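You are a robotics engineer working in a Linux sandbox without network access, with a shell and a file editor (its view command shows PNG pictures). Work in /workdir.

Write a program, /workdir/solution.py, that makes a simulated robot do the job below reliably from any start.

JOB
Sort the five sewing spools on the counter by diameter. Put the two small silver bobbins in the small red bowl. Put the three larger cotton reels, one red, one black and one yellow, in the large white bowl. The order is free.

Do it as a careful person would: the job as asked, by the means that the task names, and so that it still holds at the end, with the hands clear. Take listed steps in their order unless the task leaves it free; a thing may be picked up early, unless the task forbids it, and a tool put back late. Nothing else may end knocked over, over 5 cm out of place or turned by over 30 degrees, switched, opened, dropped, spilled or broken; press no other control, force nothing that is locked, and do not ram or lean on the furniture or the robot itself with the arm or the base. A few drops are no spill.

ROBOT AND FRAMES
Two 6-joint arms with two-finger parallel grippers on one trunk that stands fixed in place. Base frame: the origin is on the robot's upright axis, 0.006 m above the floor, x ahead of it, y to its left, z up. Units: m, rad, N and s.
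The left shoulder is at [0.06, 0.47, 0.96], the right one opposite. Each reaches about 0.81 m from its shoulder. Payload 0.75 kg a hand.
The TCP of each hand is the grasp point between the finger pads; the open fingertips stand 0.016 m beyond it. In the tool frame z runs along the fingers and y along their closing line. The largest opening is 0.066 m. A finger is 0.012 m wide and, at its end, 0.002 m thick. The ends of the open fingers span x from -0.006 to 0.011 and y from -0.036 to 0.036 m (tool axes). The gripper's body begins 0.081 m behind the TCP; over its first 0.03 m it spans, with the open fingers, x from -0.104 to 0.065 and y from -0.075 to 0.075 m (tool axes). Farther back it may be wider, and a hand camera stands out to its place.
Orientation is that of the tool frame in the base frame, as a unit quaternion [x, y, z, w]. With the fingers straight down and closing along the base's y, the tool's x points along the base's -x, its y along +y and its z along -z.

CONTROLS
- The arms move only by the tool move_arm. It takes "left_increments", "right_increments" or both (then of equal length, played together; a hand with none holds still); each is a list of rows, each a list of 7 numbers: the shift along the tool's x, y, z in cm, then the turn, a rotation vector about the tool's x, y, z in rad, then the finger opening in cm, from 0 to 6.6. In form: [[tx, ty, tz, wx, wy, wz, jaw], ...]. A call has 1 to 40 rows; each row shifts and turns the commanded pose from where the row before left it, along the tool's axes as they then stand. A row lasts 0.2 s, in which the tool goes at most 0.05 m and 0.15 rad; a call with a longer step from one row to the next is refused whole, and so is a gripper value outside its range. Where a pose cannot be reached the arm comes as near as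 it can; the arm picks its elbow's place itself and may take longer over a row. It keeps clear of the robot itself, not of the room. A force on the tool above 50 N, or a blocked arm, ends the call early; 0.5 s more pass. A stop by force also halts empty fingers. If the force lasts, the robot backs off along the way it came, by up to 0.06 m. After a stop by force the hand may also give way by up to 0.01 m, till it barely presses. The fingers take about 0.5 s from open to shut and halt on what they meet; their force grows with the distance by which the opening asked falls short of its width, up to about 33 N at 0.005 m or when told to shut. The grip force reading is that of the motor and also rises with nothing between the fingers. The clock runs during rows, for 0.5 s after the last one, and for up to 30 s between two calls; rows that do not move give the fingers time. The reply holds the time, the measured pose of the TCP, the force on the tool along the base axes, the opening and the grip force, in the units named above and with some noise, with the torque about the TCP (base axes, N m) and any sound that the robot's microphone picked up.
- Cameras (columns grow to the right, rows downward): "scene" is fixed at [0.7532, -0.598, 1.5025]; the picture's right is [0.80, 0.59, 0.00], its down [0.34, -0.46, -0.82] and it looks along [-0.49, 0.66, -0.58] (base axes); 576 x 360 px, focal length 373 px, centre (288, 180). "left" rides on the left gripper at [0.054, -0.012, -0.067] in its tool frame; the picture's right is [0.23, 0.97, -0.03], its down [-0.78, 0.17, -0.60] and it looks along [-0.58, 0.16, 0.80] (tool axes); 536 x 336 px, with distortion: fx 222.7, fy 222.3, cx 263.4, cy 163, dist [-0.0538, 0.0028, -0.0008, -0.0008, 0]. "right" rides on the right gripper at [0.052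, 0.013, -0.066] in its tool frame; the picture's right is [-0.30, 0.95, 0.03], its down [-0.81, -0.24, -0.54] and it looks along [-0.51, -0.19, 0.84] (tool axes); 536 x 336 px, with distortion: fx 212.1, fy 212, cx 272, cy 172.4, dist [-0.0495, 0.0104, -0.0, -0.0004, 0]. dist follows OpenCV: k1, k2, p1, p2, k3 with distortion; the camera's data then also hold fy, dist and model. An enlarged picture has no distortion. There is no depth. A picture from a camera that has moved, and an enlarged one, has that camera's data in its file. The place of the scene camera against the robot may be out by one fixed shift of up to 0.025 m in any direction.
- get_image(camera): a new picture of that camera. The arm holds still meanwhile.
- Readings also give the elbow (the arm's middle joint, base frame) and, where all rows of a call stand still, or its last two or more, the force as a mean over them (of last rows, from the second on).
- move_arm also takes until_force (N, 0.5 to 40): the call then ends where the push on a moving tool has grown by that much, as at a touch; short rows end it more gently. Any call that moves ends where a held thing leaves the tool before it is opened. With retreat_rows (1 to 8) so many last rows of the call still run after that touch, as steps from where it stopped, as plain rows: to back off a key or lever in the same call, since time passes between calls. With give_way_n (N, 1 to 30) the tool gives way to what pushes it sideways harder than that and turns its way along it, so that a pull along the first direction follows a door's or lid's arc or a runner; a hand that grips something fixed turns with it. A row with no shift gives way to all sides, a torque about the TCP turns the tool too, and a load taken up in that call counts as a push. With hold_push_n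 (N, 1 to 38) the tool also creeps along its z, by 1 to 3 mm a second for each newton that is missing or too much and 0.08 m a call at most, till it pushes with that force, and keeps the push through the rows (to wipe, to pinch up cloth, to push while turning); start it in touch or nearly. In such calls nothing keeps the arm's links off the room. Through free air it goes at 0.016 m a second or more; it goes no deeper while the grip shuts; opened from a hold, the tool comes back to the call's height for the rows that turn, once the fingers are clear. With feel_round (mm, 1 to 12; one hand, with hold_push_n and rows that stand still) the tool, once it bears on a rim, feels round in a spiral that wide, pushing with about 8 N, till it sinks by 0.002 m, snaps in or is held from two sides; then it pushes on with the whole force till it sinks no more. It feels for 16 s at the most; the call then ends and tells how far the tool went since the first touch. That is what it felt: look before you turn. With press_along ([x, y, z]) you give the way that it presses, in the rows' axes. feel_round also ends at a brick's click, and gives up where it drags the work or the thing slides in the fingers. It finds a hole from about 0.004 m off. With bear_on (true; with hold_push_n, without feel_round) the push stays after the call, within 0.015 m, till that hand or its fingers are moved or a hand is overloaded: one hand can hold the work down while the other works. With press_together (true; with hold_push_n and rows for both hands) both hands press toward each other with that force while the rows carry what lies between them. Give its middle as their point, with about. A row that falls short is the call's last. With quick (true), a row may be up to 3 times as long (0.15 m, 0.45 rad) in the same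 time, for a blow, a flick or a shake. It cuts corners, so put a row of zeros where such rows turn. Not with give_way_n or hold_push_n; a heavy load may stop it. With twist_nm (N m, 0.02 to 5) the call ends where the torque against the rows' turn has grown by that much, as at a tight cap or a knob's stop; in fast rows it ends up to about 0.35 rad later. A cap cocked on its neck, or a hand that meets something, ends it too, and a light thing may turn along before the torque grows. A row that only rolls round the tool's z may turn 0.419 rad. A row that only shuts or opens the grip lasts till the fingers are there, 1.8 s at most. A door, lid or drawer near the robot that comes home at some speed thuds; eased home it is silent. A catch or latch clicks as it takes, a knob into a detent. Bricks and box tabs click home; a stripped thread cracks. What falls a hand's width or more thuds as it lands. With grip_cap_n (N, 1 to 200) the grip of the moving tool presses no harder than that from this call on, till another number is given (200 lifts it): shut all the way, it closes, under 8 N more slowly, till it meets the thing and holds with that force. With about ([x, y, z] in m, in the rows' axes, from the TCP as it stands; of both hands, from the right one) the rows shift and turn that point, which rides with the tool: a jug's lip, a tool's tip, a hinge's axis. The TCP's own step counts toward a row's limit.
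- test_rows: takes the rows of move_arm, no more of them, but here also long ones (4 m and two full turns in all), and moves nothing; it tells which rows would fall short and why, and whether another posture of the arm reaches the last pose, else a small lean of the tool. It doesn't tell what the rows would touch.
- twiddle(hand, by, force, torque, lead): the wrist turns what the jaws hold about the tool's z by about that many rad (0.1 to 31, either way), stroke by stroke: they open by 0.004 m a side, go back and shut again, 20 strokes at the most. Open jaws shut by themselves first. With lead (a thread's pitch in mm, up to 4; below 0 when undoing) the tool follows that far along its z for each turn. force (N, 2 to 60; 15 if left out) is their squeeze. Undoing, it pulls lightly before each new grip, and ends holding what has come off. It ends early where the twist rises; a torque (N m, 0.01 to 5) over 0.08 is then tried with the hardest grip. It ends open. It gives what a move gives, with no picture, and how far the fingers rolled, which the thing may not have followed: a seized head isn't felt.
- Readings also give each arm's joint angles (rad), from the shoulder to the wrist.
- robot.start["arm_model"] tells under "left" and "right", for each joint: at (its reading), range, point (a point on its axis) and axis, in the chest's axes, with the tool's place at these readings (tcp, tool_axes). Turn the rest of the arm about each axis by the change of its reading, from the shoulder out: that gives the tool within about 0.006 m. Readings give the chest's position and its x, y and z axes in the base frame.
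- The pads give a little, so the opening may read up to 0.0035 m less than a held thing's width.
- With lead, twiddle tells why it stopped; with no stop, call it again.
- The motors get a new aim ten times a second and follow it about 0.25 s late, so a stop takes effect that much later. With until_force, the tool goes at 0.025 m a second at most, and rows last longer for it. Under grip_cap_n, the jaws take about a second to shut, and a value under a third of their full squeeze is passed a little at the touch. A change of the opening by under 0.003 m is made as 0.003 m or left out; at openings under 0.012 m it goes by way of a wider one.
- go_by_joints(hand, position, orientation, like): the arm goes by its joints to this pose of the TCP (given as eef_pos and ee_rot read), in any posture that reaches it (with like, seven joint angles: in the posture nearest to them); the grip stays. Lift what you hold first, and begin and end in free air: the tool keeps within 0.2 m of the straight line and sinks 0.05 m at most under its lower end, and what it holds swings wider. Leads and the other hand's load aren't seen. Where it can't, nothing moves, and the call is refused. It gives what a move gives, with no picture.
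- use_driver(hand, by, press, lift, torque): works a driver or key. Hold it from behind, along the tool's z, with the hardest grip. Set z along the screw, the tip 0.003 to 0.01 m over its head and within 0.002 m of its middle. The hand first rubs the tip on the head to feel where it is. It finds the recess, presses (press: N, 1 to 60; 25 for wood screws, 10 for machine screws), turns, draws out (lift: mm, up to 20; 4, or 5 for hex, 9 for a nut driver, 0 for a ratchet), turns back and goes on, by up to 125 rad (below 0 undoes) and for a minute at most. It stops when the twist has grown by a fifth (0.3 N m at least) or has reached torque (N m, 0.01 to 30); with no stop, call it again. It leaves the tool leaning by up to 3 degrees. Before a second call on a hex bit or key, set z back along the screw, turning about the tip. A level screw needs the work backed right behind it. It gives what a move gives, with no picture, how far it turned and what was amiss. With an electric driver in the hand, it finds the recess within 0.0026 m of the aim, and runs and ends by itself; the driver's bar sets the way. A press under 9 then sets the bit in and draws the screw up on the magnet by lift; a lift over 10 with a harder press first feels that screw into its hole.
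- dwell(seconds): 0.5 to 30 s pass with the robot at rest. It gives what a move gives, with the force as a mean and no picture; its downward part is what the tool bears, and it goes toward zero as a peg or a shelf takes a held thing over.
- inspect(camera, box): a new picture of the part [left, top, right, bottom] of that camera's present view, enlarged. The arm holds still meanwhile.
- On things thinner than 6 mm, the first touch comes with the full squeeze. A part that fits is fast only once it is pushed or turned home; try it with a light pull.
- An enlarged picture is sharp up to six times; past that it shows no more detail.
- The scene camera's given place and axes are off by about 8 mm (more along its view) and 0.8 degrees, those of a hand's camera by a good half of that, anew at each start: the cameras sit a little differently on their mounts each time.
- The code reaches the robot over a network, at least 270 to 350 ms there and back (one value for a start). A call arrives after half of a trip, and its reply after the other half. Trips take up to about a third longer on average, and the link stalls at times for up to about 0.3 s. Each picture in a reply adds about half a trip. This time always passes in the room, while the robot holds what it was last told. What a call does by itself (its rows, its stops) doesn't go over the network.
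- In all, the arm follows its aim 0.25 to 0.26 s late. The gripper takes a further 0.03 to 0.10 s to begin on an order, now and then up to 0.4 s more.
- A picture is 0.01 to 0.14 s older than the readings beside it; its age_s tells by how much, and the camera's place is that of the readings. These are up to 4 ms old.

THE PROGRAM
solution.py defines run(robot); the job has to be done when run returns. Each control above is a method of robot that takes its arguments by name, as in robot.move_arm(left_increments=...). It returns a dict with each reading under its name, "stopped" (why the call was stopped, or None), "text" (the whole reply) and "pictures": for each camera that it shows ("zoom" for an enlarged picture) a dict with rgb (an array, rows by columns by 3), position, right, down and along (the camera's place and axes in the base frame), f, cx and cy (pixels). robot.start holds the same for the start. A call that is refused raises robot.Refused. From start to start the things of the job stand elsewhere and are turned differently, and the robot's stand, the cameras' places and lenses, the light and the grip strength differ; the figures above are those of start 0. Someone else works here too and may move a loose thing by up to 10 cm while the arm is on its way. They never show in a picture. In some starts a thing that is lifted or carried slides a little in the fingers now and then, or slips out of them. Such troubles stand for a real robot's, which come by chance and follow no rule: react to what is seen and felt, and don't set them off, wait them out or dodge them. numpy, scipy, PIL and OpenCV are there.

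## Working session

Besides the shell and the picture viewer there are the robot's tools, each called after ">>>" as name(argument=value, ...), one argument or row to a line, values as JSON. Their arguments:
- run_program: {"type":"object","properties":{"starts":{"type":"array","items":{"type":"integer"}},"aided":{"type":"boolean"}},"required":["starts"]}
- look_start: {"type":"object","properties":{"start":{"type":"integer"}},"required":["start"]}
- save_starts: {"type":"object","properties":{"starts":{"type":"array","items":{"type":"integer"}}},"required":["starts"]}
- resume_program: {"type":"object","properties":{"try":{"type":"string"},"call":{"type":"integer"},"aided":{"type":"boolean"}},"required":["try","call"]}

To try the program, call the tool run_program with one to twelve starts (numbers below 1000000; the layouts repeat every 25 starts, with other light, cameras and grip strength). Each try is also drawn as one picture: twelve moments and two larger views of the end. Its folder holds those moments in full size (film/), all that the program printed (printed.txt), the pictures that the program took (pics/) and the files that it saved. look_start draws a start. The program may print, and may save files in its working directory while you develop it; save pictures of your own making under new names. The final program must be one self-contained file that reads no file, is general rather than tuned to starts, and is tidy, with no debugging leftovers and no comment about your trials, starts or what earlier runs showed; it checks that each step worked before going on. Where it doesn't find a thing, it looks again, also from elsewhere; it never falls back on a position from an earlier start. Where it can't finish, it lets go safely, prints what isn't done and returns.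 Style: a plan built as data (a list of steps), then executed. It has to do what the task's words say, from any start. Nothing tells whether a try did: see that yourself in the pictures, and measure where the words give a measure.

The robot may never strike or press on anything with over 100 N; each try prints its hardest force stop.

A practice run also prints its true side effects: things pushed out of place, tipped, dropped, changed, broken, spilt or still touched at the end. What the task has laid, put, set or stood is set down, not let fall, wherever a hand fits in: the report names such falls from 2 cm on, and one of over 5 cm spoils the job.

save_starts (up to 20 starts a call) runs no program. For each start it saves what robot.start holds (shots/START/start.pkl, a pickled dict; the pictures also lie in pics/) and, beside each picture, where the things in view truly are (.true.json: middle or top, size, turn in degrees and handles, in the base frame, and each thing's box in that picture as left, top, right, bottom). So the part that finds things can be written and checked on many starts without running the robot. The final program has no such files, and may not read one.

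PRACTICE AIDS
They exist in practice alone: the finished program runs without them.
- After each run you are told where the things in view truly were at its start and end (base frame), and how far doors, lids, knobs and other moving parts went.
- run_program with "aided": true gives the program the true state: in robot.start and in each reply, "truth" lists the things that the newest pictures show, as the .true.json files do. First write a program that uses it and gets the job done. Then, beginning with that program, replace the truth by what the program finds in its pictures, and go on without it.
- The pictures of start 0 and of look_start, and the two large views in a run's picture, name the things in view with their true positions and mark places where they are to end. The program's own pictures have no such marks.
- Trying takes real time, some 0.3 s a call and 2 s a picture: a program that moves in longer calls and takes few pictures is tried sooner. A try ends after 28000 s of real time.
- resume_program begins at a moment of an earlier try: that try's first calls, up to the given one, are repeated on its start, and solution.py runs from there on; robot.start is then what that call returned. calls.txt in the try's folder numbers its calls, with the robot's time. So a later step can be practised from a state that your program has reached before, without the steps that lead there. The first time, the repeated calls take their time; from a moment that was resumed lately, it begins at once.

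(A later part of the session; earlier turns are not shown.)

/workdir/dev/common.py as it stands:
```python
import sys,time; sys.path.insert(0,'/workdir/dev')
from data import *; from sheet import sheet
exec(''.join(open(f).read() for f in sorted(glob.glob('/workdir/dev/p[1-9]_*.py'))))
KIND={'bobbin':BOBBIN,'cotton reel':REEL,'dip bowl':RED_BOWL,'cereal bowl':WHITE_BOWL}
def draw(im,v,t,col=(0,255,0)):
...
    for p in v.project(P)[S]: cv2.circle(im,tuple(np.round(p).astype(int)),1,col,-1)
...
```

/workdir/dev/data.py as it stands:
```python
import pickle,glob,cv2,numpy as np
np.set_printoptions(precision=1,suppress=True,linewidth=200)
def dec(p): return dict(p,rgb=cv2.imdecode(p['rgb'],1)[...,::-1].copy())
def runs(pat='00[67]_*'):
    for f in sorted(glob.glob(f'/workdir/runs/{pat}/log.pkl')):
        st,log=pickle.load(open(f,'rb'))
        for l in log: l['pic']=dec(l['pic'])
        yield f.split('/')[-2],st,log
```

```bash
cd /workdir; cat dev/p4_hand.py dev/p5_counter.py
```

```text
# ---------------------------------------------------------------- hands

class Hand(Arm):
    """An arm with its camera and with what it holds."""

    def __init__(self, robot, side):
        super().__init__(robot, side)
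        self.shifts = []
        self.sightings = []
        self.spool = self.held = None  # what it took last; the same in the tool frame, while it is held
        self.held_width = self.grasp_tilt = 0.0
        self.parked = False
        self.first_view = View(robot.start["pictures"][side])
        self.mount = (self.axes.T @ (self.first_view.eye - self.position), self.axes.T @ self.first_view.axes)
        self.calibrate(self.first_view)

    def calibrate(self, view):
        """Finds the camera's true place from the first pictures that show the open fingers well."""
        if self.width > FULL_OPENING - 0.002 and len(self.shifts) < 3:
            shift, share = camera_shift(view, self.position, self.axes, self.width)
            if share > 0.85:
                self.shifts.append(shift)

    def mounted(self, view):
        """The view, with its camera where it truly is now."""
        position, axes = self.pose
        shift = np.median(self.shifts, 0) if self.shifts else 0
        view.eye, view.axes = position + axes @ (self.mount[0] + shift), axes @ self.mount[1]
        return view

    def look(self, around=None):
        """A picture of the whole view, or enlarged to the points in around."""
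        if around is None:
            view = View(self.robot.get_image(camera=self.side)["pictures"][self.side])
            self.calibrate(view)
        else:
            box = self.mounted(self.first_view).box_around(around)
            view = View(self.robot.inspect(camera=self.side, box=box)["pictures"]["zoom"])
        position, axes = self.pose
        parts = [finger_corners(self.width, side) for side in (1, -1)] + self.load(0.002)
        return self.mounted(view).without(position + part @ axes.T for part in parts)

    def load(self, margin=0.0):
        return [self.held.hull(margin)] if self.held else []

    def take(self, spool, width):
        """Shuts the fingers on a spool that should be this wide."""
        opening = self.jaw
        self.grip(0)
        if not width - 0.008 < self.width < width + 0.002:
            self.grip(opening)
            raise Trouble(f"the {self.side} hand missed the {spool}")
        position, axes = self.pose
        self.spool, self.held_width, self.grasp_tilt = spool, self.width, tilt_of(axes)
        self.held = replace(spool, centre=axes.T @ (spool.centre - position) * [1, 0, 1], axis=axes.T @ spool.axis)

    def let_go(self, release):
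        """Sets the spool down and gives it with its new place. Shutting the fingers above it shows that it stayed."""
        spool = self.spool
        for press in (0, 0.004, 0.007, 0.010):
            self.settle(release.position, release.axes)
            self.check_hold()
            position, axes = self.pose
            if position[2] > release.position[2] + 0.01:
                raise Trouble(f"something is in the way of the {spool}")
            spool.centre, spool.axis = position + axes @ self.held.centre, axes @ self.held.axis
            self.grip(release.opening)
            if press:
                self.move(position - press * UP, axes, 0.004, free=False)
            self.move(*self.raised(position, axes, spool.top[2] + 0.029), 0.012)
            self.grip(0)
            if self.width < 0.5 * self.held_width:
                self.held = None
                return spool
        raise Trouble(f"the {spool} clings to the {self.side} hand")

    def check_hold(self):
        if self.width < 0.5 * self.held_width:
            raise Trouble(f"the {self.spool} has slipped out of the {self.side} hand")

    def still_holds(self):
        self.grip(self.jaw)
        return self.jaw == 0 and self.width > 0.5 * self.held_width

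    def learn(self, seen, known):
        """Fits the tool's skew to all sightings: things stand upright, at one level, and stay in their places.

        Puts seen right by it and gives the counter's level."""
        position, axes = self.pose
        local = replace(seen, centre=axes.T @ (seen.centre - position), axis=axes.T @ seen.axis)
        self.sightings = self.sightings[-11:] + [(known, position, self.axes, local, seen.upright, seen.half_height)]

        def misses(x):
            result, earlier = [x[:3] / [0.045, 0.045, 0.025]], {}
            for thing, place, read, sighted, upright, half_height in self.sightings:
                true = read @ turned(x[:3])
                centre, slack = place + true @ sighted.centre, 2 if sighted.kind.inside else 1
                doubt = slack * (0.0015 + sighted.doubt[2])
                result.append([(centre[2] - half_height - x[3]) / doubt])
                if upright:
                    result.append((true @ sighted.axis)[:2] / (slack * (0.01 + 1.5 * sighted.doubt[3:5])))
                if thing in earlier:
                    result.append((centre - earlier[thing])[:2] / (2 * doubt))
                earlier[thing] = centre
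            return np.concatenate(result)

        x = np.r_[turn_of(self.skew), seen.centre[2] - seen.half_height]
        x = least_squares(misses, x, loss="cauchy", f_scale=2.5, x_scale=[0.02, 0.02, 0.02, 0.003]).x
        self.skew = turned(x[:3])
        seen.centre, seen.axis = position + self.pose[1] @ local.centre, self.pose[1] @ local.axis
        return x[3]

    def viewpoint(self, point, distance, swing=0.0):
        """The most upright pose that has this point in the open part of the picture, or None."""
        for tilt in np.radians(np.arange(0, 56, 5)):
            axes = self.tool_axes(point, tilt, swing)
            position = point - axes @ [-0.1 * distance - 0.012, 0, distance + 0.08 * tilt]
            if self.posture(position, axes, 0.1) is not None:
                return position, axes
        return None

    def rest_pose(self, bearing):
        """Drawn back and high, turned inward by bearing."""
        position = self.shoulder + rot_z(self.sign * bearing) @ [0.24, 0, 0.2]
        return position, self.tool_axes(position, 0)

    def bearing_clear_of(self, eye, points):
        """The bearing of the rest pose in which the arm hides the fewest of these points from a camera."""
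        def hidden(bearing):
            joints = [self.shoulder, *self.links(self.posture(*self.rest_pose(bearing)))[:3]]
            body = np.concatenate([np.linspace(a, b, 8) for a, b in zip(joints, joints[1:])]) - eye
            gaps = np.linalg.norm(np.cross(unit(points - eye)[:, None], body), axis=-1).min(1)
            return (gaps < 0.07).mean() + 0.01 * bearing

        return min((0.0, 0.5, 1.0, 1.35), key=hidden)

    def raised(self, position, axes, height):
        """The pose above this one at that height, drawn in toward the shoulder if it is out of reach."""
        inward = -rot_z(self.bearing(position))[:, 0]
        for pull, tilt in product(np.arange(0, 0.12, 0.005), (0, 0.1, 0.2)):
            place = np.r_[position[:2], height] + pull * inward
            leaning = turned(tilt * np.cross(UP, inward)) @ axes
            if self.posture(place, leaning, 0.04) is not None:
                return place, leaning
        raise Trouble(f"the {self.side} arm cannot rise there")


def gripper_points(width):
    """Points on the underside of the fingers and of the gripper's body, in the tool frame."""
    points = []
    for side in (1, -1):
        tip, knuckle, root = finger_corners(width, side).reshape(3, 4, 3)
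        for corners in [*np.linspace(tip, knuckle, 9), root]:
            points += [*corners, *(corners + corners[[1, 3, 0, 2]]) / 2]
    points += product((-0.03, 0, 0.03), np.linspace(-0.075, 0.075, 11), [-0.079])
    points += product((-0.03, 0, 0.03), (-0.1, -0.085, 0.085, 0.1), [-0.105])
    points += product((-0.1, -0.08, -0.055, 0.045, 0.062), (-0.02, 0, 0.02), [-0.079])
    return np.array(points + [(0.054, y, -0.064) for y in (-0.014, 0.014)])


# ---------------------------------------------------------------- room to move

class Terrain:
    """Height maps over the counter: of the job's things by their shapes, of all else by the pictures."""
    CELL, COARSE, CELLS = 0.002, 4, 560
    MARGINS = ((0.0, 12.0), (0.004, 3.0), (0.008, 1.0), (0.014, 0.3))  # (room kept, cost of lacking it)

    def __init__(self, middle, things, views, without):
        self.level = middle[2]
        self.origin = middle[:2] - self.CELL * self.CELLS / 2
        steps = np.arange(self.CELLS) * self.CELL
        cells = np.stack(np.meshgrid(steps, steps, indexing="ij"), -1) + self.origin
        heights, taken = np.zeros((2, self.CELLS, self.CELLS), np.float32)
        for thing in things:
            shape = self.shape_of(thing, cells)
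            taken = np.maximum(taken, shape)
            heights = heights if thing is without else np.maximum(heights, shape)
        self.known = [cv2.dilate(heights, brush(margin / self.CELL)) for margin, _ in self.MARGINS]
        taken = cv2.dilate(taken, brush(0.018 / self.CELL))[::self.COARSE, ::self.COARSE] > 0
        self.cells = cells[::self.COARSE, ::self.COARSE]
        self.bare, self.clutter = self.carve(views, taken)

    def shape_of(self, thing, cells):
        if thing.kind.inside:
            distance = apart(cells, thing.centre)
            inside = np.interp(distance, *np.transpose(thing.kind.inside))
            return (inside * (distance < thing.kind.radius)).astype(np.float32)
        hull = thing.hull()
        corners = np.round((hull[:, 1::-1] - self.origin[::-1]) / self.CELL).astype(np.int32)
        return cv2.fillConvexPoly(np.zeros(cells.shape[:2], np.float32), cv2.convexHull(corners),
                                  hull[:, 2].max() - self.level)

    def carve(self, views, taken):
        """A point is free if some picture shows bare counter behind it."""
        levels = np.arange(0, 0.11, 0.015)
        free = np.zeros((len(levels), *taken.shape), bool)
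        for view, (i, height) in product(views, enumerate(levels)):
            points = np.dstack([self.cells, np.full(taken.shape, self.level + height)])
            free[i] |= view.is_bare(points)
        counter = np.zeros(taken.shape, np.uint8)
        if free[0].any():
            cv2.fillConvexPoly(counter, cv2.convexHull(cv2.findNonZero(free[0].astype(np.uint8))), 1)
        feet = cv2.morphologyEx(counter * ~(free[0] | taken), cv2.MORPH_OPEN, brush(2))
        tops = ((levels[:, None, None] + 0.008) * ~free).max(0) * cv2.dilate(feet, brush(4)) * ~taken
        return free[0], tops.astype(np.float32)

    def under(self, heights, points):
        """The map's heights at these points."""
        index = np.round((points[..., :2] - self.origin) / (self.CELL * self.CELLS / len(heights)))
        index = np.clip(index, 0, len(heights) - 1).astype(int)
        return heights[index[..., 0], index[..., 1]]

    def depth(self, heights, points):
        """How far each point lies under the map; far above it where nothing stands."""
        under = self.under(heights, points)
        return np.where(under > 0, under + self.level - points[..., 2], -1.0)

    def cost(self, points):
        """How badly these points crowd what stands on the counter."""
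        cost = sum(weight * np.sqrt(ramp(self.depth(heights, points).max() + margin / 2, 0, 0.025))
                   for heights, (margin, weight) in zip(self.known, self.MARGINS))
        return cost + 3 * np.sqrt(ramp(np.maximum(self.depth(self.clutter, points), 0).sum(), 0, 0.5))

    def lift_over(self, points):
        """How far these points must rise to pass over everything."""
        return max(self.depth(self.known[-1], points).max(), self.depth(self.clutter, points).max(),
                   self.level - points[..., 2].min())

    def clear_spots(self):
        """The bare places on the counter, and the room round each."""
        clear = (cv2.morphologyEx(self.bare.astype(np.uint8), cv2.MORPH_CLOSE, brush(1))
                 & (self.known[0][::self.COARSE, ::self.COARSE] == 0)) > 0
        return self.cells[clear], ndimage.distance_transform_edt(clear)[clear] * self.CELL * self.COARSE


@dataclass
class Move:
    """A tool pose at the work, with the opening that the fingers have there."""
    position: np.ndarray
    axes: np.ndarray
    opening: float
    cost: float
    width: float = 0.0  # of the spool between the fingers

    def is_near(self, other):
        return apart(self.position, other.position) < 0.008 and np.linalg.norm(turn_of(self.axes @ other.axes.T)) < 0.1


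def tilt_of(axes):
    return np.arccos(np.clip(-axes[2, 2], -1, 1))


def least_tilt(hand, point):
    """The least lean with which the hand reaches a point; large if it does not."""
    return next((tilt for tilt in np.radians(np.arange(0, 70, 2.5))
                 if hand.posture(point, hand.tool_axes(point, tilt), 0.1) is not None), np.pi)


def grasp_position(spool, axes, base):
    """Where the TCP goes to take a spool that rests at this height."""
    tilt = tilt_of(axes)
    if spool.kind is REEL and spool.upright:
        touch, tip = 0.036, 0.024 + 0.004 * np.sin(tilt)
    else:
        touch, tip = max(spool.half_height, 0.009), (0.002 if spool.upright else 0.004) + 0.005 * np.sin(tilt)
    back = min((touch - tip) / np.cos(tilt), 0.014)
    return np.r_[spool.centre[:2], base + touch] - axes @ [PAD_X, 0, TIP_Z - back]


def plan_grasp(hand, spool, terrain, wanted_tilt, shunned=()):
    """The cheapest way for this hand to take the spool, or None; shunned are tool axes that did not work."""
    if spool.upright:
        swings = [(swing, 2 * spool.kind.radius) for swing in np.radians(np.arange(-100, 101, 10))]
    else:
        along = np.arctan2(spool.axis[1], spool.axis[0]) - hand.bearing(spool.centre)
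        swings = [((along + i * np.pi / 2 + np.pi) % (2 * np.pi) - np.pi,
                   spool.kind.height if i % 2 else 2 * spool.kind.radius) for i in range(4)]
    steepest = 66 if spool.kind is REEL and spool.upright else 51
    moves = []
    for (swing, width), (play, squeeze_cost) in product(swings, ((0.024, 0), (0.014, 0.5))):
        opening = min(width + play, FULL_OPENING)
        points = gripper_points(opening)
        for tilt in np.radians(np.arange(0, steepest, 5)):
            axes = hand.tool_axes(spool.centre, tilt, swing)
            position = grasp_position(spool, axes, spool.centre[2] - spool.half_height)
            if abs(swing) < 2.2 and hand.posture(position, axes, 0.05) is not None:
                placed = position + points @ axes.T
                cost = (terrain.cost(placed) + squeeze_cost + 0.3 * swing ** 2 + 2 * tilt ** 2
                        + 4 * max(wanted_tilt - tilt, 0) + (width > 0.04)
                        + 1.5 * (hand.posture(position + 0.03 * UP, axes, 0.12) is None)
                        + 10 * ramp(placed[points[:, 2] < -0.05, 2].min() - terrain.level, 0.008, -0.002))
                cost += sum(1.5 for other in shunned if np.linalg.norm(turn_of(other @ axes.T)) < 0.3)
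                moves.append(Move(position, axes, opening, cost, width))
    return min(moves, key=lambda move: move.cost, default=None)


def plan_release(hand, spots, terrain, earlier):
    """The cheapest way to set the held spool down at one of the spots, (place, cost), or None.

    An earlier choice is kept unless another is clearly better."""
    opening = min(hand.held_width + (0.009 if hand.held.kind is REEL else 0.007), FULL_OPENING)
    points, hull, moves = gripper_points(opening), hand.held.hull(), []
    lean_cost = 25 if hand.held.kind is REEL else 4
    for (spot, spot_cost), swing, lean in product(spots, np.radians(np.arange(-90, 91, 15)),
                                                  np.radians([0, -8, 8, -16, 16, -26, 26, -40, 40])):
        tilt = hand.grasp_tilt + lean
        axes = hand.tool_axes(spot, tilt, swing)
        position = np.r_[spot[:2], terrain.level] - axes @ hand.held.centre
        load = position + hull @ axes.T
        rise = (terrain.under(terrain.known[0], load) + terrain.level - load[:, 2]).max() + 0.001
        position, perch = position + rise * UP, load[:, 2].min() + rise - terrain.level
        if tilt > -0.25 and hand.posture(position, axes, 0.06) is not None:
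            cost = (0.6 * terrain.cost(position + points @ axes.T) + spot_cost + 0.3 * swing ** 2 + tilt ** 2
                    + lean_cost * lean ** 2 + 400 * max(perch - 0.009, 0))
            moves.append(Move(position, axes, opening, cost))
    return min(moves, key=lambda move: move.cost - 1.5 * bool(earlier and move.is_near(earlier)), default=None)


# ---------------------------------------------------------------- what is where

SURE = {BOBBIN: 0.65, REEL: 0.7, RED_BOWL: 0.78, WHITE_BOWL: 0.78}  # least score of a thing seen from close by


class Counter:
    """What is known of the counter and of the things on it."""

    def __init__(self, robot, hands):
        self.robot = robot
        self.scene_eye = np.array(robot.start["pictures"]["scene"]["position"])
        self.ahead = np.mean([hand.base for hand in hands], 0) + [0.42, 0, 0]
        self.level = self.ahead[2]  # a first guess, till the hands' cameras have measured it
        self.things = []  # bowls and loose spools
        self.sorted = []  # spools in their bowl
        self.views = []
        self.footing = []  # places that are known to bear something
        self.mistaken = []  # what turned out to be something else
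        self.fallen = set()  # kinds of spool that may lie on their sides
        self.lost_at, self.searches = None, 0

    def bowl(self, kind):
        return max((thing for thing in self.things if thing.kind is kind),
                   key=lambda thing: thing.score + thing.measured, default=None)

    @property
    def bowls(self):
        return [bowl for bowl in map(self.bowl, BOWL_FOR.values()) if bowl]

    @property
    def middle(self):
        return self.below(np.mean(([bowl.centre for bowl in self.bowls] + [self.ahead])[:2], 0))

    def below(self, point):
        return np.r_[point[:2], self.level]

    def lacking(self, kind):
        """How many spools of this kind have not been seen in their bowl."""
        return max(kind.count - sum(spool.measured for spool in self.sorted if spool.kind is kind), 0)

    def loose(self, kind):
        spools = [thing for thing in self.things if thing.kind is kind]
        return sorted(spools, key=lambda spool: -spool.score)[:self.lacking(kind)]

    def all_found(self, least=0.0):
        return len(self.bowls) == 2 and all(
            sum(spool.score > least for spool in self.loose(kind)) == self.lacking(kind) for kind in BOWL_FOR)

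    def terrain(self, without=None):
        return Terrain(self.middle, self.things + self.sorted, self.views[-30:], without)

    def prepared(self, view, place):
        return view.find_counter(self.below(place), self.things)

    def in_its_bowl(self, spool):
        bowl = self.bowl(BOWL_FOR.get(spool.kind))
        return bowl is not None and apart(spool.centre, bowl.centre) < bowl.kind.radius - 0.004

    def update(self, thing, seen):
        """Moves a known thing to where it was seen; what is in a bowl goes with it."""
        for spool in self.sorted:
            if thing is self.bowl(BOWL_FOR[spool.kind]):
                spool.centre = spool.centre + (seen.centre - thing.centre) * [1, 1, 0]
        thing.centre, thing.axis = seen.centre, UP if seen.upright else seen.axis
        thing.score = max(thing.score, seen.score)

    def lose(self, thing, place):
        """Begins a new search for a thing that was last at this place."""
        self.lost_at, self.searches = self.below(place), 0
        self.fallen.add(thing.kind)

    def merge(self, view, found, keep_within):
        """Takes in what a picture shows; measured things keep their place if it shows them this near."""
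        for seen in found:
            sight = seen.centre - view.eye
            seen.centre = view.eye + sight * (self.level + seen.half_height - view.eye[2]) / sight[2]
        new, known = [seen for seen in found if not self.in_its_bowl(seen)], list(self.things)
        for thing, seen in sorted(product(known, new), key=lambda pair: apart(pair[0].centre, pair[1].centre)):
            distance = apart(thing.centre, seen.centre)
            reach = 0.14 if thing.kind.inside or view.is_bare(thing.centre) else 0.04
            if thing.kind is seen.kind and thing in known and seen in new and distance < reach:
                known.remove(thing)
                new.remove(seen)
                if distance > keep_within * thing.measured:
                    self.update(thing, seen)
        self.things += [seen for seen in new if seen.score > 0.8 or not any(
            other.kind is seen.kind and apart(other.centre, seen.centre) < 0.025 for other in self.mistaken)]

    def search_scene(self):
        """Looks for the bowls in the scene picture, and for the spools in enlarged parts of it."""
        scene = View(self.robot.get_image(camera="scene")["pictures"]["scene"])
        for offset in (0, -0.35, 0.35):
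            place = self.below(self.ahead + [0, offset, 0])
            self.prepared(scene, place)
            for kind in BOWL_FOR.values():
                self.merge(scene, find(scene, kind, place, 0.45, least=0.5)[:1], 0.04)
        for box in scene.tiles(self.middle, 0.4, 0.0008):
            if self.all_found(0.65):
                break
            tile = self.prepared(View(self.robot.inspect(camera="scene", box=box)["pictures"]["zoom"]), self.middle)
            self.merge(tile, find_spools(tile, self.middle, 0.42, self.fallen, 0.56), 0.04)

    def take_in(self, view, place):
        place = self.below(place)
        for kind in BOWL_FOR.values():
            self.merge(view, find(view, kind, place, 0.25, least=0.75)[:1], 0.006)
        spools = find_spools(view, place, 0.2, self.fallen, 0.63)
        self.merge(view, spools, 0.004)
        self.footing += [spool.centre for spool in spools if spool.score > 0.8]

    def glance(self, hand, place):
        """Takes in all that a hand's camera shows about a place."""
        view = self.prepared(hand.look(), place)
        self.take_in(view, place)
        for earlier in self.views:
            earlier.shed()
        self.views.append(view)
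        return view

    def close_up(self, hand, thing):
        """The thing as an enlarged picture shows it, or None."""
        place, least = self.below(thing.centre), SURE[thing.kind]
        for reach in (0.015, 0.045):
            zoom = self.prepared(hand.look(thing.hull(reach)), place)
            found = (find(zoom, thing.kind, place, reach, least=least) if thing.kind.inside
                     else find_spools(zoom, place, reach + 0.04, self.fallen & {thing.kind}, least))
            found = [seen for seen in found if seen.kind is thing.kind and apart(seen.centre, place) < reach]
            if found:
                return min(found, key=lambda seen: apart(seen.centre, place))
        return None

    def examine(self, hand, thing):
        """Finds a thing again with a hand's camera and measures it; False if it has been moved some way off."""
        expected, skew = thing.centre, hand.skew
        view = self.glance(hand, expected)
        if apart(thing.centre, expected) > 0.04:
            return False
        seen = self.close_up(hand, thing)
        if seen is None:
            self.things.remove(thing)
            if thing.measured or view.is_bare(thing.centre):
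                self.lose(thing, expected)
            else:
                self.mistaken.append(thing)
            raise Trouble(f"the {thing} is not where it was thought to be")
        self.level = hand.learn(seen, thing)
        if np.linalg.norm(turn_of(hand.skew @ skew.T)) > 0.01:
            self.take_in(hand.mounted(view), expected)
        self.update(thing, seen)
        thing.measured = True
        self.things = [other for other in self.things if other is thing or other.kind is not thing.kind
                       or apart(other.centre, thing.centre) > 1.4 * thing.kind.radius]
        self.footing.append(thing.centre)
        return True

    def count_in(self, hand, bowl):
        """Looks into a bowl. A spool that was put there counts once it is seen, and as long as it is not missed."""
        kind = next(kind for kind in BOWL_FOR if BOWL_FOR[kind] is bowl.kind)
        zoom = self.prepared(hand.look(bowl.hull(0.01)), bowl.centre)
        zoom.crowded = True
        floor = self.below(bowl.centre) + bowl.kind.inside[0][1] * UP
        found = [seen for seen in find_spools(zoom, floor, 0.6 * bowl.kind.radius, {kind}, 0.5) if seen.kind is kind]
        new, missed = list(found), [spool for spool in self.sorted if spool.kind is kind]
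        for spool, seen in sorted(product(missed, new), key=lambda pair: np.linalg.norm(
                pair[0].centre - pair[1].centre) - 0.03 * pair[1].score):
            if spool in missed and seen in new and (seen.score > 0.62 or apart(spool.centre, seen.centre) < 0.012):
                missed.remove(spool)
                new.remove(seen)
                spool.centre, spool.axis, spool.measured = seen.centre, seen.axis, True
        uncovered = zoom.without(seen.hull() for seen in found)
        for spool in missed:
            spool.measured = spool.measured and not uncovered.sees(spool.top)
        self.sorted += [replace(seen, measured=True) for seen in new if seen.score > 0.75]
```

```bash
cd /workdir; cat dev/p6_job.py dev/debug.py
```

```text
# ---------------------------------------------------------------- the job

ROUNDS = 30
TRIES_FOR_EACH = 6
CLEARANCE = 0.012
TRAVEL_HEIGHT = 0.125
STEEPEST_IN_BOWL = {REEL: np.radians(38), BOBBIN: np.radians(26)}


@dataclass
class Step:
    action: str  # a method of Job
    hand: Hand = None
    thing: Thing = None
    taker: Hand = None  # the hand that takes a spool on from the counter, if it does not go straight to its bowl
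    place: np.ndarray = None


def effort(hand, point):
    """The lean that the hand needs to work above a point; of two hands that need none, the nearer wins."""
    return least_tilt(hand, point + 0.04 * UP) + 0.01 * apart(point, hand.shoulder)


class Job:
    def __init__(self, robot):
        self.hands = [Hand(robot, side) for side in ("left", "right")]
        self.counter = Counter(robot, self.hands)
        self.failed_grasps = {}

    # ------------------------------------------------------------ planning

    def plan(self):
        """The steps that are left, as things are known now."""
        counter = self.counter
        for hand in self.hands:
            if hand.held:
                return [Step("set_down", hand, hand.spool, hand)]
        steps = [self.bowl_step(bowl) for bowl in counter.bowls[::-1] if not bowl.measured]
        if steps:
            return steps + self.look_steps([counter.middle])
        for kind, bowl_kind in BOWL_FOR.items():
            spools = [spool for spool in counter.loose(kind)
                      if counter.bowl(bowl_kind) and len(self.failed_grasps.get(spool, ())) < TRIES_FOR_EACH]
            for spool in sorted(spools, key=lambda spool: effort(self.nearest_hand(spool.top), spool.top)):
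                steps += self.route(spool, counter.bowl(bowl_kind))
        if counter.all_found():
            return steps
        search = self.search_plan(wide=not steps)[counter.searches:][:1]
        counter.searches += len(search)
        return search or steps

    def nearest_hand(self, point):
        return min(self.hands, key=lambda hand: apart(point, hand.shoulder))

    def bowl_step(self, bowl):
        return Step("check_bowl", self.nearest_hand(bowl.centre), bowl)

    def look_steps(self, places):
        return [Step("look_over", self.nearest_hand(place), place=place) for place in places
                if place is not None and self.nearest_hand(place).viewpoint(place, 0.18)]

    def search_plan(self, wide):
        """Ever wider looks for what is missing."""
        counter = self.counter
        near = self.look_steps([counter.lost_at]) + [
            self.bowl_step(bowl) for bowl in counter.bowls
            if counter.lost_at is not None and apart(bowl.centre, counter.lost_at) < 0.15] + [Step("survey")]
        rings = [counter.middle + radius * rot_z(angle)[:, 1] for radius, count in ((0, 1), (0.16, 6), (0.32, 10))
                 for angle in np.arange(count) * 2 * np.pi / count]
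        far = [self.bowl_step(bowl) for bowl in counter.bowls] + self.look_steps(rings) + [Step("survey")]
        return near + far if wide else near

    def route(self, spool, bowl):
        """One hand takes the spool to its bowl, unless a change of grip on the counter lets it arrive more upright."""
        def steepest(hand, place):
            return max(effort(hand, np.r_[place[:2], spool.top[2]]), effort(hand, bowl.top))

        carrier = min(self.hands, key=lambda hand: steepest(hand, spool.centre))
        giver, taker = self.nearest_hand(spool.centre), self.nearest_hand(bowl.centre)
        lean = steepest(carrier, spool.centre)
        if lean > STEEPEST_IN_BOWL[spool.kind] and any(
                steepest(taker, place) < lean - 0.1
                for place, _ in self.meeting_places(self.counter.terrain(spool), giver, taker)[:1]):
            return [Step("pick", giver, spool, taker), Step("set_down", giver, spool, taker),
                    Step("pick", taker, spool), Step("put", taker, spool)]
        return [Step("pick", carrier, spool), Step("put", carrier, spool)]

    def meeting_places(self, terrain, giver, taker):
        """Roomy places, with their costs, that both hands reach and that lie among the places known to bear."""
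        places, room = terrain.clear_spots()
        footing = cv2.convexHull(np.float32(self.counter.footing)[:, :2].copy())
        outside = -np.array([cv2.pointPolygonTest(footing, tuple(place), True) for place in places])
        costs = (4 * ramp(room, 0.06, 0.02) ** 2 + 1200 * np.maximum(outside, 0) ** 2
                 + apart(places, self.counter.middle)
                 + sum(weight * ramp(apart(places, hand.shoulder), 0.5, 0.9) ** 2
                       for hand, weight in ((giver, 6), (taker, 12))))
        chosen = []
        for i in np.argsort(costs)[:400]:
            if len(chosen) < 10 and all(apart(places[i], place) > 0.02 for place, _ in chosen):
                chosen.append((self.counter.below(places[i]), costs[i]))
        return chosen

    @staticmethod
    def places_in(bowl, hand):
        """Places on a bowl's floor, with their costs; the first ones leave room for the spools to come."""
        places = ([(0.021, 30, 0), (0.021, -90, 1), (0.021, 150, 2)] if bowl.kind is WHITE_BOWL
                  else [(0.013, 0, 0), (0.011, 180, 1)])
        places += [(places[0][0] + 0.001, angle, 3) for angle in range(0, 360, 30)] + [(0, 0, 4)]
        return [(bowl.centre + distance * rot_z(hand.bearing(bowl.centre) + np.radians(angle))[:, 0], cost)
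                for distance, angle, cost in places]

    # ------------------------------------------------------------ moving about

    def travel(self, hand, position, axes, stay_up=False):
        """Goes up, across and down to a pose, clear of all that stands on the counter."""
        for other in self.hands:
            if other is not hand and not other.parked:
                self.park(other)
        hand.parked = False
        terrain, (start, start_axes) = self.counter.terrain(), hand.pose
        points = np.vstack([gripper_points(max(hand.jaw, hand.width))] + hand.load())
        turn = turn_of(axes @ start_axes.T)
        lift = CLEARANCE + terrain.lift_over(np.array([
            self.counter.below(start + s * (position - start)) + points @ (turned(s * turn) @ start_axes).T
            for s in np.linspace(0, 1, 40)]))
        if not hand.held and apart(start, position) > 0.12:
            lift = max(lift, TRAVEL_HEIGHT)
        height = terrain.level + lift
        if start[2] < height - 0.004:
            hand.move(*hand.raised(start, start_axes, height), 0.015)
        hand.move(*hand.raised(position, axes, max(height, position[2])))
        if position[2] < height - 0.004 and not stay_up:
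            hand.move(*hand.raised(position, axes, position[2]), 0.015)

    def go_and_look(self, hand, point, distance):
        pose = hand.viewpoint(point, distance)
        if pose is None:
            raise Trouble(f"the {hand.side} hand cannot get a view of that place")
        if hand.position[2] < self.counter.level + 0.09:
            hand.move(*hand.raised(*hand.pose, self.counter.level + 0.1), 0.015)
        hand.jaw = FULL_OPENING
        self.travel(hand, *pose)

    def go_and_examine(self, hand, thing):
        for _ in range(3):
            self.go_and_look(hand, thing.top, 0.11)
            if self.counter.examine(hand, thing):
                return
        raise Trouble(f"the {thing} does not keep still")

    def park(self, hand, bearing=0.0):
        position, axes = hand.rest_pose(bearing)
        if hand.position[2] < self.counter.level + 0.15:
            hand.move(*hand.raised(*hand.pose, self.counter.level + 0.16), 0.02)
        hand.jaw = hand.jaw if hand.held else FULL_OPENING
        hand.follow(hand.sweep(hand.joints, hand.posture(position, axes), 0.04))
        hand.parked = bearing == 0

    def carry(self, step, bowl=None):
        """Takes the held spool above a place in the bowl or on the counter, looks again, and sets it down."""
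        hand, counter, release = step.hand, self.counter, None
        for _ in range(5):
            terrain, earlier = counter.terrain(), release
            places = (self.places_in(bowl, hand) if bowl
                      else self.meeting_places(terrain, hand, step.taker) + [(hand.spool.centre, 10)])
            release = plan_release(hand, places, terrain, earlier)
            if release is None:
                raise Trouble(f"the {hand.side} hand finds no place for the {hand.spool}")
            above = release.position + (hand.spool.kind.height + 0.008) * UP
            if bowl:
                above += 0.4 * (release.position + release.axes @ hand.held.centre - bowl.centre) * [1, 1, 0]
            if earlier and release.is_near(earlier):
                hand.move(*hand.raised(above, release.axes, min(above[2], hand.position[2] - 0.004)), 0.01)
                return hand.let_go(release)
            self.travel(hand, above, release.axes, stay_up=True)
            hand.check_hold()
            if bowl:
                counter.examine(hand, bowl)
            else:
                counter.glance(hand, release.position)
        raise Trouble(f"the place for the {hand.spool} does not keep still")

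    # ------------------------------------------------------------ the steps

    def survey(self, step):
        """Turns both arms out of the scene camera's sight and searches its picture."""
        for hand in sorted(self.hands, key=lambda hand: hand.parked):
            self.park(hand, hand.bearing_clear_of(self.counter.scene_eye, disc(self.counter.middle, 0.35, 0.05)))
        self.counter.search_scene()

    def look_over(self, step):
        self.go_and_look(step.hand, step.place, 0.18)
        self.counter.glance(step.hand, step.place)

    def check_bowl(self, step):
        self.go_and_examine(step.hand, step.thing)
        self.counter.count_in(step.hand, step.thing)

    def pick(self, step):
        hand, spool, counter = step.hand, step.thing, self.counter
        if spool not in counter.loose(spool.kind):
            raise Trouble(f"a better look has ruled out one {spool}")
        failed = self.failed_grasps.setdefault(spool, [])
        failed.append(np.eye(3))
        self.go_and_examine(hand, spool)
        goals = ([place for place, _ in self.meeting_places(counter.terrain(spool), hand, step.taker)]
                 if step.taker else [counter.bowl(BOWL_FOR[spool.kind]).top]) + [spool.centre]
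        for _ in range(4):
            grasp = plan_grasp(hand, spool, counter.terrain(spool), effort(hand, goals[0]), failed)
            if grasp is None:
                raise Trouble(f"the {hand.side} hand does not reach the {spool}")
            hand.jaw, planned_at = grasp.opening, spool.centre
            self.travel(hand, grasp.position + 0.024 * UP - 0.036 * grasp.axes[:, 2], grasp.axes)
            if not counter.examine(hand, spool):
                raise Trouble(f"the {spool} has been moved")
            if apart(spool.centre, planned_at) < 0.008:
                break
        else:
            raise Trouble(f"the {spool} does not keep still")
        failed[-1] = grasp.axes
        position = grasp_position(spool, grasp.axes, spool.centre[2] - spool.half_height)
        hand.move(position + 0.012 * UP - 0.018 * grasp.axes[:, 2], grasp.axes, 0.01)
        hand.settle(position, grasp.axes)
        hand.take(spool, grasp.width)
        counter.things.remove(spool)
        failed.pop()

    def set_down(self, step):
        self.counter.things.append(self.carry(step))

    def put(self, step):
        hand, counter = step.hand, self.counter
        bowl = counter.bowl(BOWL_FOR[step.thing.kind])
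        spool = replace(self.carry(step, bowl), measured=False)
        counter.sorted.append(spool)
        self.check_bowl(replace(step, thing=bowl))
        if not spool.measured:
            counter.lose(spool, bowl.centre)
            raise Trouble(f"the {spool} is not seen in the {bowl}")

    # ------------------------------------------------------------ when a step fails, and at the end

    def recover(self):
        """Notes a spool that has left the fingers, so that it is sought below them first."""
        for hand in self.hands:
            if hand.held and not hand.still_holds():
                hand.held = None
                self.counter.lose(hand.spool, hand.position)

    def finish(self, step):
        for hand in self.hands:
            if not hand.parked:
                self.park(hand)

    def execute(self, plan):
        for step in plan:
            getattr(self, step.action)(step)


def run(robot):
    job = Job(robot)
    for _ in range(ROUNDS):
        try:
            job.recover()
            plan = job.plan()
            if not plan:
                break
            job.execute(plan)
        except (Trouble, robot.Refused) as trouble:
            print(f"Planning anew: {trouble}.")
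    job.finish(None)
    for kind, bowl_kind in BOWL_FOR.items():
        if job.counter.lacking(kind):
            print(f"Not done: {job.counter.lacking(kind)} {kind.name}(s) not seen in the {bowl_kind.name}.")

# ---- development harness (not part of the solution)
import pickle, time, traceback
np.set_printoptions(linewidth=200, suppress=True, precision=1)
_N={'bobbin':BOBBIN,'cotton reel':REEL,'dip bowl':RED_BOWL,'cereal bowl':WHITE_BOWL}
_S=dict(calls=0,truth=[],clock=0); _V=[]; _F=open('log.txt','w')
def L(*a): print(f"[{_S['calls']} {_S['clock']:.0f}s]",*a,file=_F,flush=True)
def mm(v): return (np.asarray(v)*1000).round(1)
class _Spy:
    def __init__(s,r): s.r=r; s.start=r.start; s.Refused=r.Refused
    def __getattr__(s,n):
        def f(**k):
            rep=getattr(s.r,n)(**k); _S['calls']+=1; _S['clock']=rep.get('clock',_S['clock'])
            if rep.get('pictures'): _S['truth']=rep.get('truth',[]); _S['pic']=list(rep['pictures'].values())[0]
            if rep.get('stopped') or 'sound' in rep.get('text','') or 'thud' in rep.get('text',''): L('   !!',rep['stopped'],[l for l in rep['text'].split('\n') if 'sound' in l or 'thud' in l or 'width' in l or 'contact' in l])
            return rep
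        return f
def _true(t):
    T=[u for u in _S['truth'] if _N.get(u['name']) is t.kind]
    return min(T,key=lambda u:apart(u['centre'],t.centre)) if T else None
def _d(t):
    u=_true(t)
    return f"{t.kind.name[:3]}{'' if t.upright else '(lying)'} {mm(t.centre).round()} s{t.score:.2f}"+(f" err{mm(t.centre-u['centre'])} t{u.get('tilt')}" if u else '')
def _wrap(o,n,after=None,before=None):
    g=isinstance(o,dict); f=o[n] if g else getattr(o,n)
    def w(*a,**k):
        if before: before(*a,**k)
        r=f(*a,**k)
        if after: after(r,*a,**k)
        return r
    o.__setitem__(n,w) if g else setattr(o,n,w)
def _keep(v,c,*a):
    _V.append(dict(call=_S['calls'],jpg=cv2.imencode('.jpg',v.rgb.astype(np.uint8)[...,::-1],[cv2.IMWRITE_JPEG_QUALITY,98,cv2.IMWRITE_JPEG_SAMPLING_FACTOR,cv2.IMWRITE_JPEG_SAMPLING_FACTOR_444])[1],
      pic={k:x for k,x in _S['pic'].items() if k!='rgb'},eye=v.eye,axes=v.axes,unhidden=np.packbits(v.unhidden>0),truth=_S['truth'],place=c.below(a[1]),
      things=[(t.kind.name,t.centre,t.axis) for t in c.things],by=[f.name for f in traceback.extract_stack()]))
_wrap(Counter,'prepared',_keep)
for _n in('survey','look_over','check_bowl','pick','put','set_down'):
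    _wrap(Job,_n,before=lambda j,s,n=_n:L(n.upper(),s.hand and s.hand.side,s.thing and _d(s.thing)[:28],s.taker and s.taker.side,s.place))
_wrap(Counter,'search_scene',lambda r,c:L('  scene:',' | '.join(_d(t).split('err')[0] for t in c.things)))
_wrap(Job,'look_over',lambda r,j,s:L('  known:',' | '.join(_d(t) for t in j.counter.things)))
_wrap(Counter,'examine',lambda r,c,h,t,*a:L('  seen',_d(t),'level',mm(c.level),'skew',np.degrees(turn_of(h.skew))))
_wrap(Counter,'count_in',lambda r,c,h,b:L('  in bowl:',' | '.join(_d(t)+('' if t.measured else ' UNSEEN') for t in c.sorted if BOWL_FOR[t.kind] is b.kind)))
def _mv(n):
    def f(m,h,*a):
        if m: L(f"  {n} tilt {np.degrees(tilt_of(m.axes)):.0f} swing {(np.degrees(np.arctan2(-m.axes[0,1],m.axes[1,1])-h.bearing(m.position))+180)%360-180:.0f} open {m.opening*1000:.0f} cost {m.cost:.2f} at {mm(m.position).round()}")
    return f
_wrap(globals(),'plan_grasp',_mv('grasp')); _wrap(globals(),'plan_release',_mv('release'))
_wrap(Arm,'settle',lambda r,h,p,a,*x:L('  settled',mm(h.position-p),np.degrees(turn_of(h.pose[1]@a.T))))
_wrap(Hand,'take',lambda r,h,*a:L('  took',mm(h.width),mm(h.held.centre)))
_wrap(Job,'travel',lambda r,j,h,*a,**k:h.held and L('  carried at',mm(h.position[2]-j.counter.level),'w',mm(h.width)))
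def _held(v,c,h,pl):
    if h.held:
        p,R=h.pose; t=replace(h.held,centre=p+R@h.held.centre); u=_true(t)
        if u: L('  held: true - thought (tool)',mm(R.T@(u['centre']-t.centre)),'tilt',u['tilt'],'thought',round(np.degrees(np.arccos(abs((R@h.held.axis)[2])))))
_wrap(Counter,'glance',_held)
_run=run
def run(robot):
    global print
    import builtins
    def print(*a,**k):
        builtins.print(*a,**k)
        if 'file' not in k: L('>>',*a)
    t=time.process_time()
    try: _run(_Spy(robot))
    except Exception: L(traceback.format_exc()); raise
    finally:
        pickle.dump(_V,open('views.pkl','wb')); print('calls',_S['calls'],'clock',_S['clock'],'cpu',round(time.process_time()-t))
```

```bash
cd /workdir; head -c 7000 runs/012_start29/log.txt; cat dev/vv.py; cat dev/ends.sh
```

```text
[0 0s] SURVEY None None None None
[6 6s]   scene: whi [542.  38. 941.] s0.88  | red [ 479. -404.  932.] s0.87  | cot [ 528. -114.  936.] s0.87  | bob [ 435. -234.  918.] s0.78  | bob [ 451. -119.  918.] s0.69  | cot [ 599. -216.  936.] s0.90  | cot [ 677. -155.  936.] s0.87 
[6 6s] CHECK_BOWL right red [ 479. -404.  932.] s0.8 None None
[9 18s]   seen red [ 489. -405.  940.] s0.96 err[ 4.4 -3.8 -0.1] t0 level 919.4 skew [-2.   1.6 -0. ]
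[10 18s]   in bowl: 
[10 18s] CHECK_BOWL left whi [542.  38. 941.] s0.88 e None None
[15 32s]   seen whi [544.  42. 945.] s0.97 err[-3.9  7.3 -3.6] t0 level 915.9 skew [ 1.1 -0.4 -0.1]
[16 32s]   in bowl: 
[16 32s] LOOK_OVER right None None [ 0.5 -0.2  0.9]
[19 46s]   known: whi [544.  42. 945.] s0.97 err[-3.9  7.3 -3.6] t0 | red [ 489. -405.  940.] s0.96 err[ 4.4 -3.8 -0.1] t0 | cot [ 546. -108.  940.] s0.87 err[12.7  9.4 -4.1] t0 | bob [ 450. -228.  922.] s0.78 err[ 6.6  6.3 -4.3] t0 | bob [ 447. -103.  922.] s0.69 err[-11.1  17.1  -4.3] t0 | cot [ 617. -214.  940.] s0.90 err[14.2  4.5 -4.1] t0 | cot [ 706. -150.  940.] s0.87 err[25.6  7.8 -4.1] t0
[19 46s] PICK right cot [ 546. -108.  940.] s0.8 None None
[22 50s]   seen cot [ 533. -110.  944.] s0.90 err[-0.2  6.5  0.3] t0 level 919.9 skew [-3.   3.2  0.1]
[22 50s]   grasp tilt 40 swing 0 open 53 cost 1.18 at [ 533. -111.  961.]
[25 57s]   seen cot [ 532. -101.  946.] s0.90 err[-1.3 15.9  2. ] t0 level 920.6 skew [-3.5  3.8 -0.2]
[25 57s]   grasp tilt 40 swing 0 open 53 cost 1.18 at [ 531. -101.  963.]
[28 64s]   seen cot [ 530. -101.  946.] s0.90 err[-2.5 15.7  2.1] t0 level 920.8 skew [-3.7  4.7  0. ]
[30 73s]   settled [ 0.5 -0.1  0.4] [ 0.1 -0.3  0. ]
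[32 77s]   took 25.0 [11.4  0.  11.9]
[32 77s] PUT right cot [ 530. -101.  946.] s0.9 None None
[32 77s]   release tilt 40 swing -15 open 34 cost 2.39 at [565.  25. 969.]
[34 82s]   carried at 113.2 w 25.0
[35 82s]   held: true - thought (tool) [  5.2 -15.1   0.6] tilt 5 thought 6
[37 82s] >> Planning anew: the white bowl is not where it was thought to be.
[39 88s] SET_DOWN right cot [ 530. -101.  946.] s0.9 right None
[39 88s]   release tilt 40 swing 0 open 34 cost 0.56 at [ 518. -250.  962.]
[41 94s]   carried at 165.2 w 25.0
[42 94s]   held: true - thought (tool) [ 6.  -9.8 -0.5] tilt 0 thought 0
[42 94s]   release tilt 40 swing 0 open 34 cost 0.56 at [ 518. -250.  962.]
[44 101s]   settled [ 0.7 -0.8  0.7] [ 0.4 -0.  -0.3]
[47 108s] LOOK_OVER left None None [0.5 0.  0.9]
[51 118s]   known: red [ 489. -405.  940.] s0.96 err[ 4.4 -3.8 -0.1] t0 | bob [ 450. -228.  922.] s0.78 err[ 6.6  6.3 -4.3] t0 | bob [443. -98. 927.] s0.69 err[-14.8  22.5   0.6] t0 | cot [ 614. -206.  945.] s0.91 err[10.9 13.5  0.8] t0 | cot [ 706. -150.  940.] s0.87 err[25.6  7.8 -4.1] t0 | cot [ 517. -251.  947.] s0.90 err[-1.6 15.9  2.6] t0 | whi [538.  45. 950.] s0.97 err[-9.5  9.8  1.3] t0 | cot [ 649. -139.  945.] s0.78 err[-31.   18.6   0.8] t0
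[51 118s] CHECK_BOWL left whi [538.  45. 950.] s0.97 e None None
[54 122s]   seen whi [543.  42. 945.] s0.97 err[-4.7  6.8 -3.8] t0 level 915.9 skew [ 1.4 -0.6 -0.2]
[55 122s]   in bowl: 
[55 122s] LOOK_OVER right None None [ 0.5 -0.2  0.9]
[58 134s]   known: red [ 478. -399.  936.] s0.96 err[-7.4  1.6 -3.6] t0 | bob [ 437. -226.  922.] s0.78 err[-5.6  7.7 -4.2] t0 | bob [ 455. -111.  922.] s0.70 err[-2.9  8.9 -4.2] t0 | cot [ 599. -215.  940.] s0.91 err[-3.9  3.6 -4.1] t0 | cot [ 678. -156.  940.] s0.87 err[-2.1  1.8 -4.1] t0 | cot [ 515. -263.  940.] s0.90 err[-3.6  4.4 -4.1] t0 | whi [543.  42. 945.] s0.97 err[-4.7  6.8 -3.8] t0 | cot [ 649. -139.  945.] s0.78 err[-31.   18.6   0.8] t0
[58 134s] PICK right cot [ 515. -263.  940.] s0.9 None None
[61 139s]   seen cot [ 518. -263.  944.] s0.93 err[-1.3  4.3  0. ] t0 level 920.8 skew [-3.6  4.  -0.2]
[61 139s]   grasp tilt 40 swing 0 open 53 cost 1.18 at [ 518. -263.  961.]
[64 146s]   seen cot [ 520. -252.  947.] s0.93 err[ 1.1 15.2  2.7] t0 level 921.1 skew [-3.8  4.3 -0.5]
[64 146s]   grasp tilt 40 swing 0 open 53 cost 1.18 at [ 520. -252.  963.]
[67 151s]   seen cot [ 520. -253.  946.] s0.93 err[ 0.6 14.1  2.4] t0 level 921.1 skew [-4.   4.8 -0.3]
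[69 160s]   settled [0.7 1.3 1.3] [ 0.1 -0.2  0. ]
[71 165s]   took 24.6 [11.   0.  12.2]
[71 165s] PUT right cot [ 520. -253.  946.] s0.9 None None
[71 165s]   release tilt 40 swing 0 open 34 cost 0.64 at [548.  63. 970.]
[73 171s]   carried at 112.7 w 23.0
[74 171s]   held: true - thought (tool) [  9.9 -15.6  -6.4] tilt 10 thought 11
[76 171s] >> Planning anew: the white bowl is not where it was thought to be.
[78 177s] SET_DOWN right cot [ 520. -253.  946.] s0.9 right None
[78 177s]   release tilt 40 swing 0 open 34 cost 0.55 at [ 516. -240.  963.]
[79 181s]   carried at 96.3 w 22.7
[80 181s]   held: true - thought (tool) [ 10.9 -13.   -4. ] tilt 4 thought 0
[80 181s]   release tilt 40 swing 0 open 34 cost 0.55 at [ 516. -240.  963.]
[83 189s]   settled [0.2 0.2 1.7] [ 0.1 -0.6  0. ]
[86 196s] LOOK_OVER left None None [0.5 0.  0.9]
[90 206s]   known: red [ 502. -399.  941.] s0.96 err[17.1  1.6  1.3] t0 | bob [ 442. -230.  927.] s0.80 err[-1.2  4.3  0.7] t0 | bob [443. -99. 927.] s0.70 err[-15.3  20.8   1. ] t0 | cot [ 598. -198.  945.] s0.91 err[-4.8 21.4  1.1] t0 | cot [ 678. -156.  945.] s0.87 err[-1.8  2.2  0.8] t0 | cot [ 649. -139.  945.] s0.78 err[-31.   18.6   0.8] t0 | cot [ 515. -240.  948.] s0.93 err[ 1.4 16.5  3.9] t0 | whi [538.  44. 951.] s0.97 err[-10.5   9.4   1.6] t0
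[90 206s] CHECK_BOWL left whi [538.  44. 951.] s0.97 e None None
[93 210s]   seen whi [543.  42. 945.] s0.98 err[-4.9  6.8 -3.6] t0 level 916.0 skew [ 1.5 -0.7 -0.2]
[94 210s]   in bowl: 
[94 210s] LOOK_OVER right None None [ 0.5 -0.2  0.9]
[97 222s]   known: red [ 482. -401.  936.] s0.96 err[-3.2  0.1 -3.5] t0 | bob [ 442. -230.  927.] s0.80 err[-1.2  4.3  0.7] t0 | bob [445. -98. 927.] s0.70 err[-12.9  21.8   1. ] t0 | cot [ 600. -214.  940.] s0.91 err[-3.5  5.2 -4. ] t0 | cot [ 677. -153.  940.] s0.87 err[-2.8  4.7 -4. ] t0 | cot [ 649. -139.  945.] s0.78 err[-31.   18.6   0.8] t0 | cot [ 511. -251.  940.] s0.93 err[-3.4  5.  -4. ] t0 | whi [543.  42. 945.] s0.98 err[-4.9  6.8 -3.6] t0
[97 222s] PICK right cot [ 511. -251.  940.] s0.9 None None
[100 226s]   seen cot [ 512. -252.  944.] s0.93 err[-1.7  4.1 -0.1] t0 level 921.2 skew [-3.7  4.3 -0.2]
[100 226s]   grasp tilt 40 swing 0 open 53 cost 1.18 at [ 512. -252.  960.]
[103 234s]   seen cot [ 513. -242.  947.] s0.93 err[-0.8 14.4  3. ] t0 level 921.3 skew [-3.9  4.6 -0.2]
[103 234s]   grasp tilt 40 swing 0 open 53 cost 1.00 at [ 513. -242.  964.]
[106 239s]   seen cot [ 513. -241.  947.] s0.93 err[-1.1 14.8  2.6] t0 level 921.3 skew [-4.1  5.  -0.1]
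[108 246s]   settled [0.  1.  1.5] [ 0.2 -0.1 -0.1]
[110 250s]   took 25.3 [10.2 -0.  12.4]
[110 250s] PUT right cot [ 513. -241.  947.] s0.9 None None
[110 250s]   release tilt 40 swing 0 open 34 cost 0.69 at [548.  62. 969.]
[112 257s]   carried at 113.6 w 25.3
[113 257s]   held: true - thought (tool) [  6.8 -15.4  -3.3] tilt 11 thoexec(open('/workdir/dev/common.py').read())
def load(run):
    out={}
    for d in pickle.load(open(glob.glob(f'/workdir/runs/{run}')[0]+'/views.pkl','rb')):
        v=View(dict(d['pic'],rgb=cv2.imdecode(d['jpg'],1)[...,::-1])); v.eye,v.axes=d['eye'],d['axes']
        v.unhidden=np.unpackbits(d['unhidden'])[:v.unhidden.size].reshape(v.unhidden.shape).astype(np.float32)
        K={k.name:k for k in KIND.values()}
        v.d=d; v.things=[Thing(K[n],c,a) for n,c,a in d['things']]; out[d['call']]=v
    return out
def prep(v): return v.find_counter(v.d['place'],v.things)
if __name__=='__main__':
    I=[]
    for a in sys.argv[2:]:
        run,calls=a.split(':'); V=load(run)
        for c in calls.split(','):
            v=prep(V[int(c.rstrip('m'))]); im=v.rgb.astype(np.uint8).copy()
            if c.endswith('m'): im[...,2]=im[...,2]*(1-.5*v.bare); im[...,0]=np.where(v.unhidden>0,im[...,0],140)
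            cv2.putText(im,f'{run} {c}',(3,14),0,0.5,(255,0,255)); I.append(cv2.resize(im,(428,268),interpolation=cv2.INTER_AREA))
    sheet(I,int(sys.argv[1]),'/workdir/view/a.png')
#!/bin/sh
for d in /workdir/runs/$1_*; do echo "== $d"; grep -e '>>' -e '!!' -e Error $d/log.txt | cut -c1-${2:-200}; done
```

```bash
cd /workdir; python3 dev/vv.py 3 012_start29:35,36,37,35m,36m,37m,74,75,76; cat dev/common.py
```

```text
import sys,time; sys.path.insert(0,'/workdir/dev')
from data import *; from sheet import sheet
exec(''.join(open(f).read() for f in sorted(glob.glob('/workdir/dev/p[1-9]_*.py'))))
KIND={'bobbin':BOBBIN,'cotton reel':REEL,'dip bowl':RED_BOWL,'cereal bowl':WHITE_BOWL}
def draw(im,v,t,col=(0,255,0)):
    P,T,S=outline_of(v,t.kind,t.centre,t.axis)
    for p in v.project(P)[S]: cv2.circle(im,tuple(np.round(p).astype(int)),1,col,-1)
    cv2.putText(im,f'{t.kind.name[0]}{t.score:.2f}',tuple(v.project(P).max(0).astype(int)),0,0.4,col)
```

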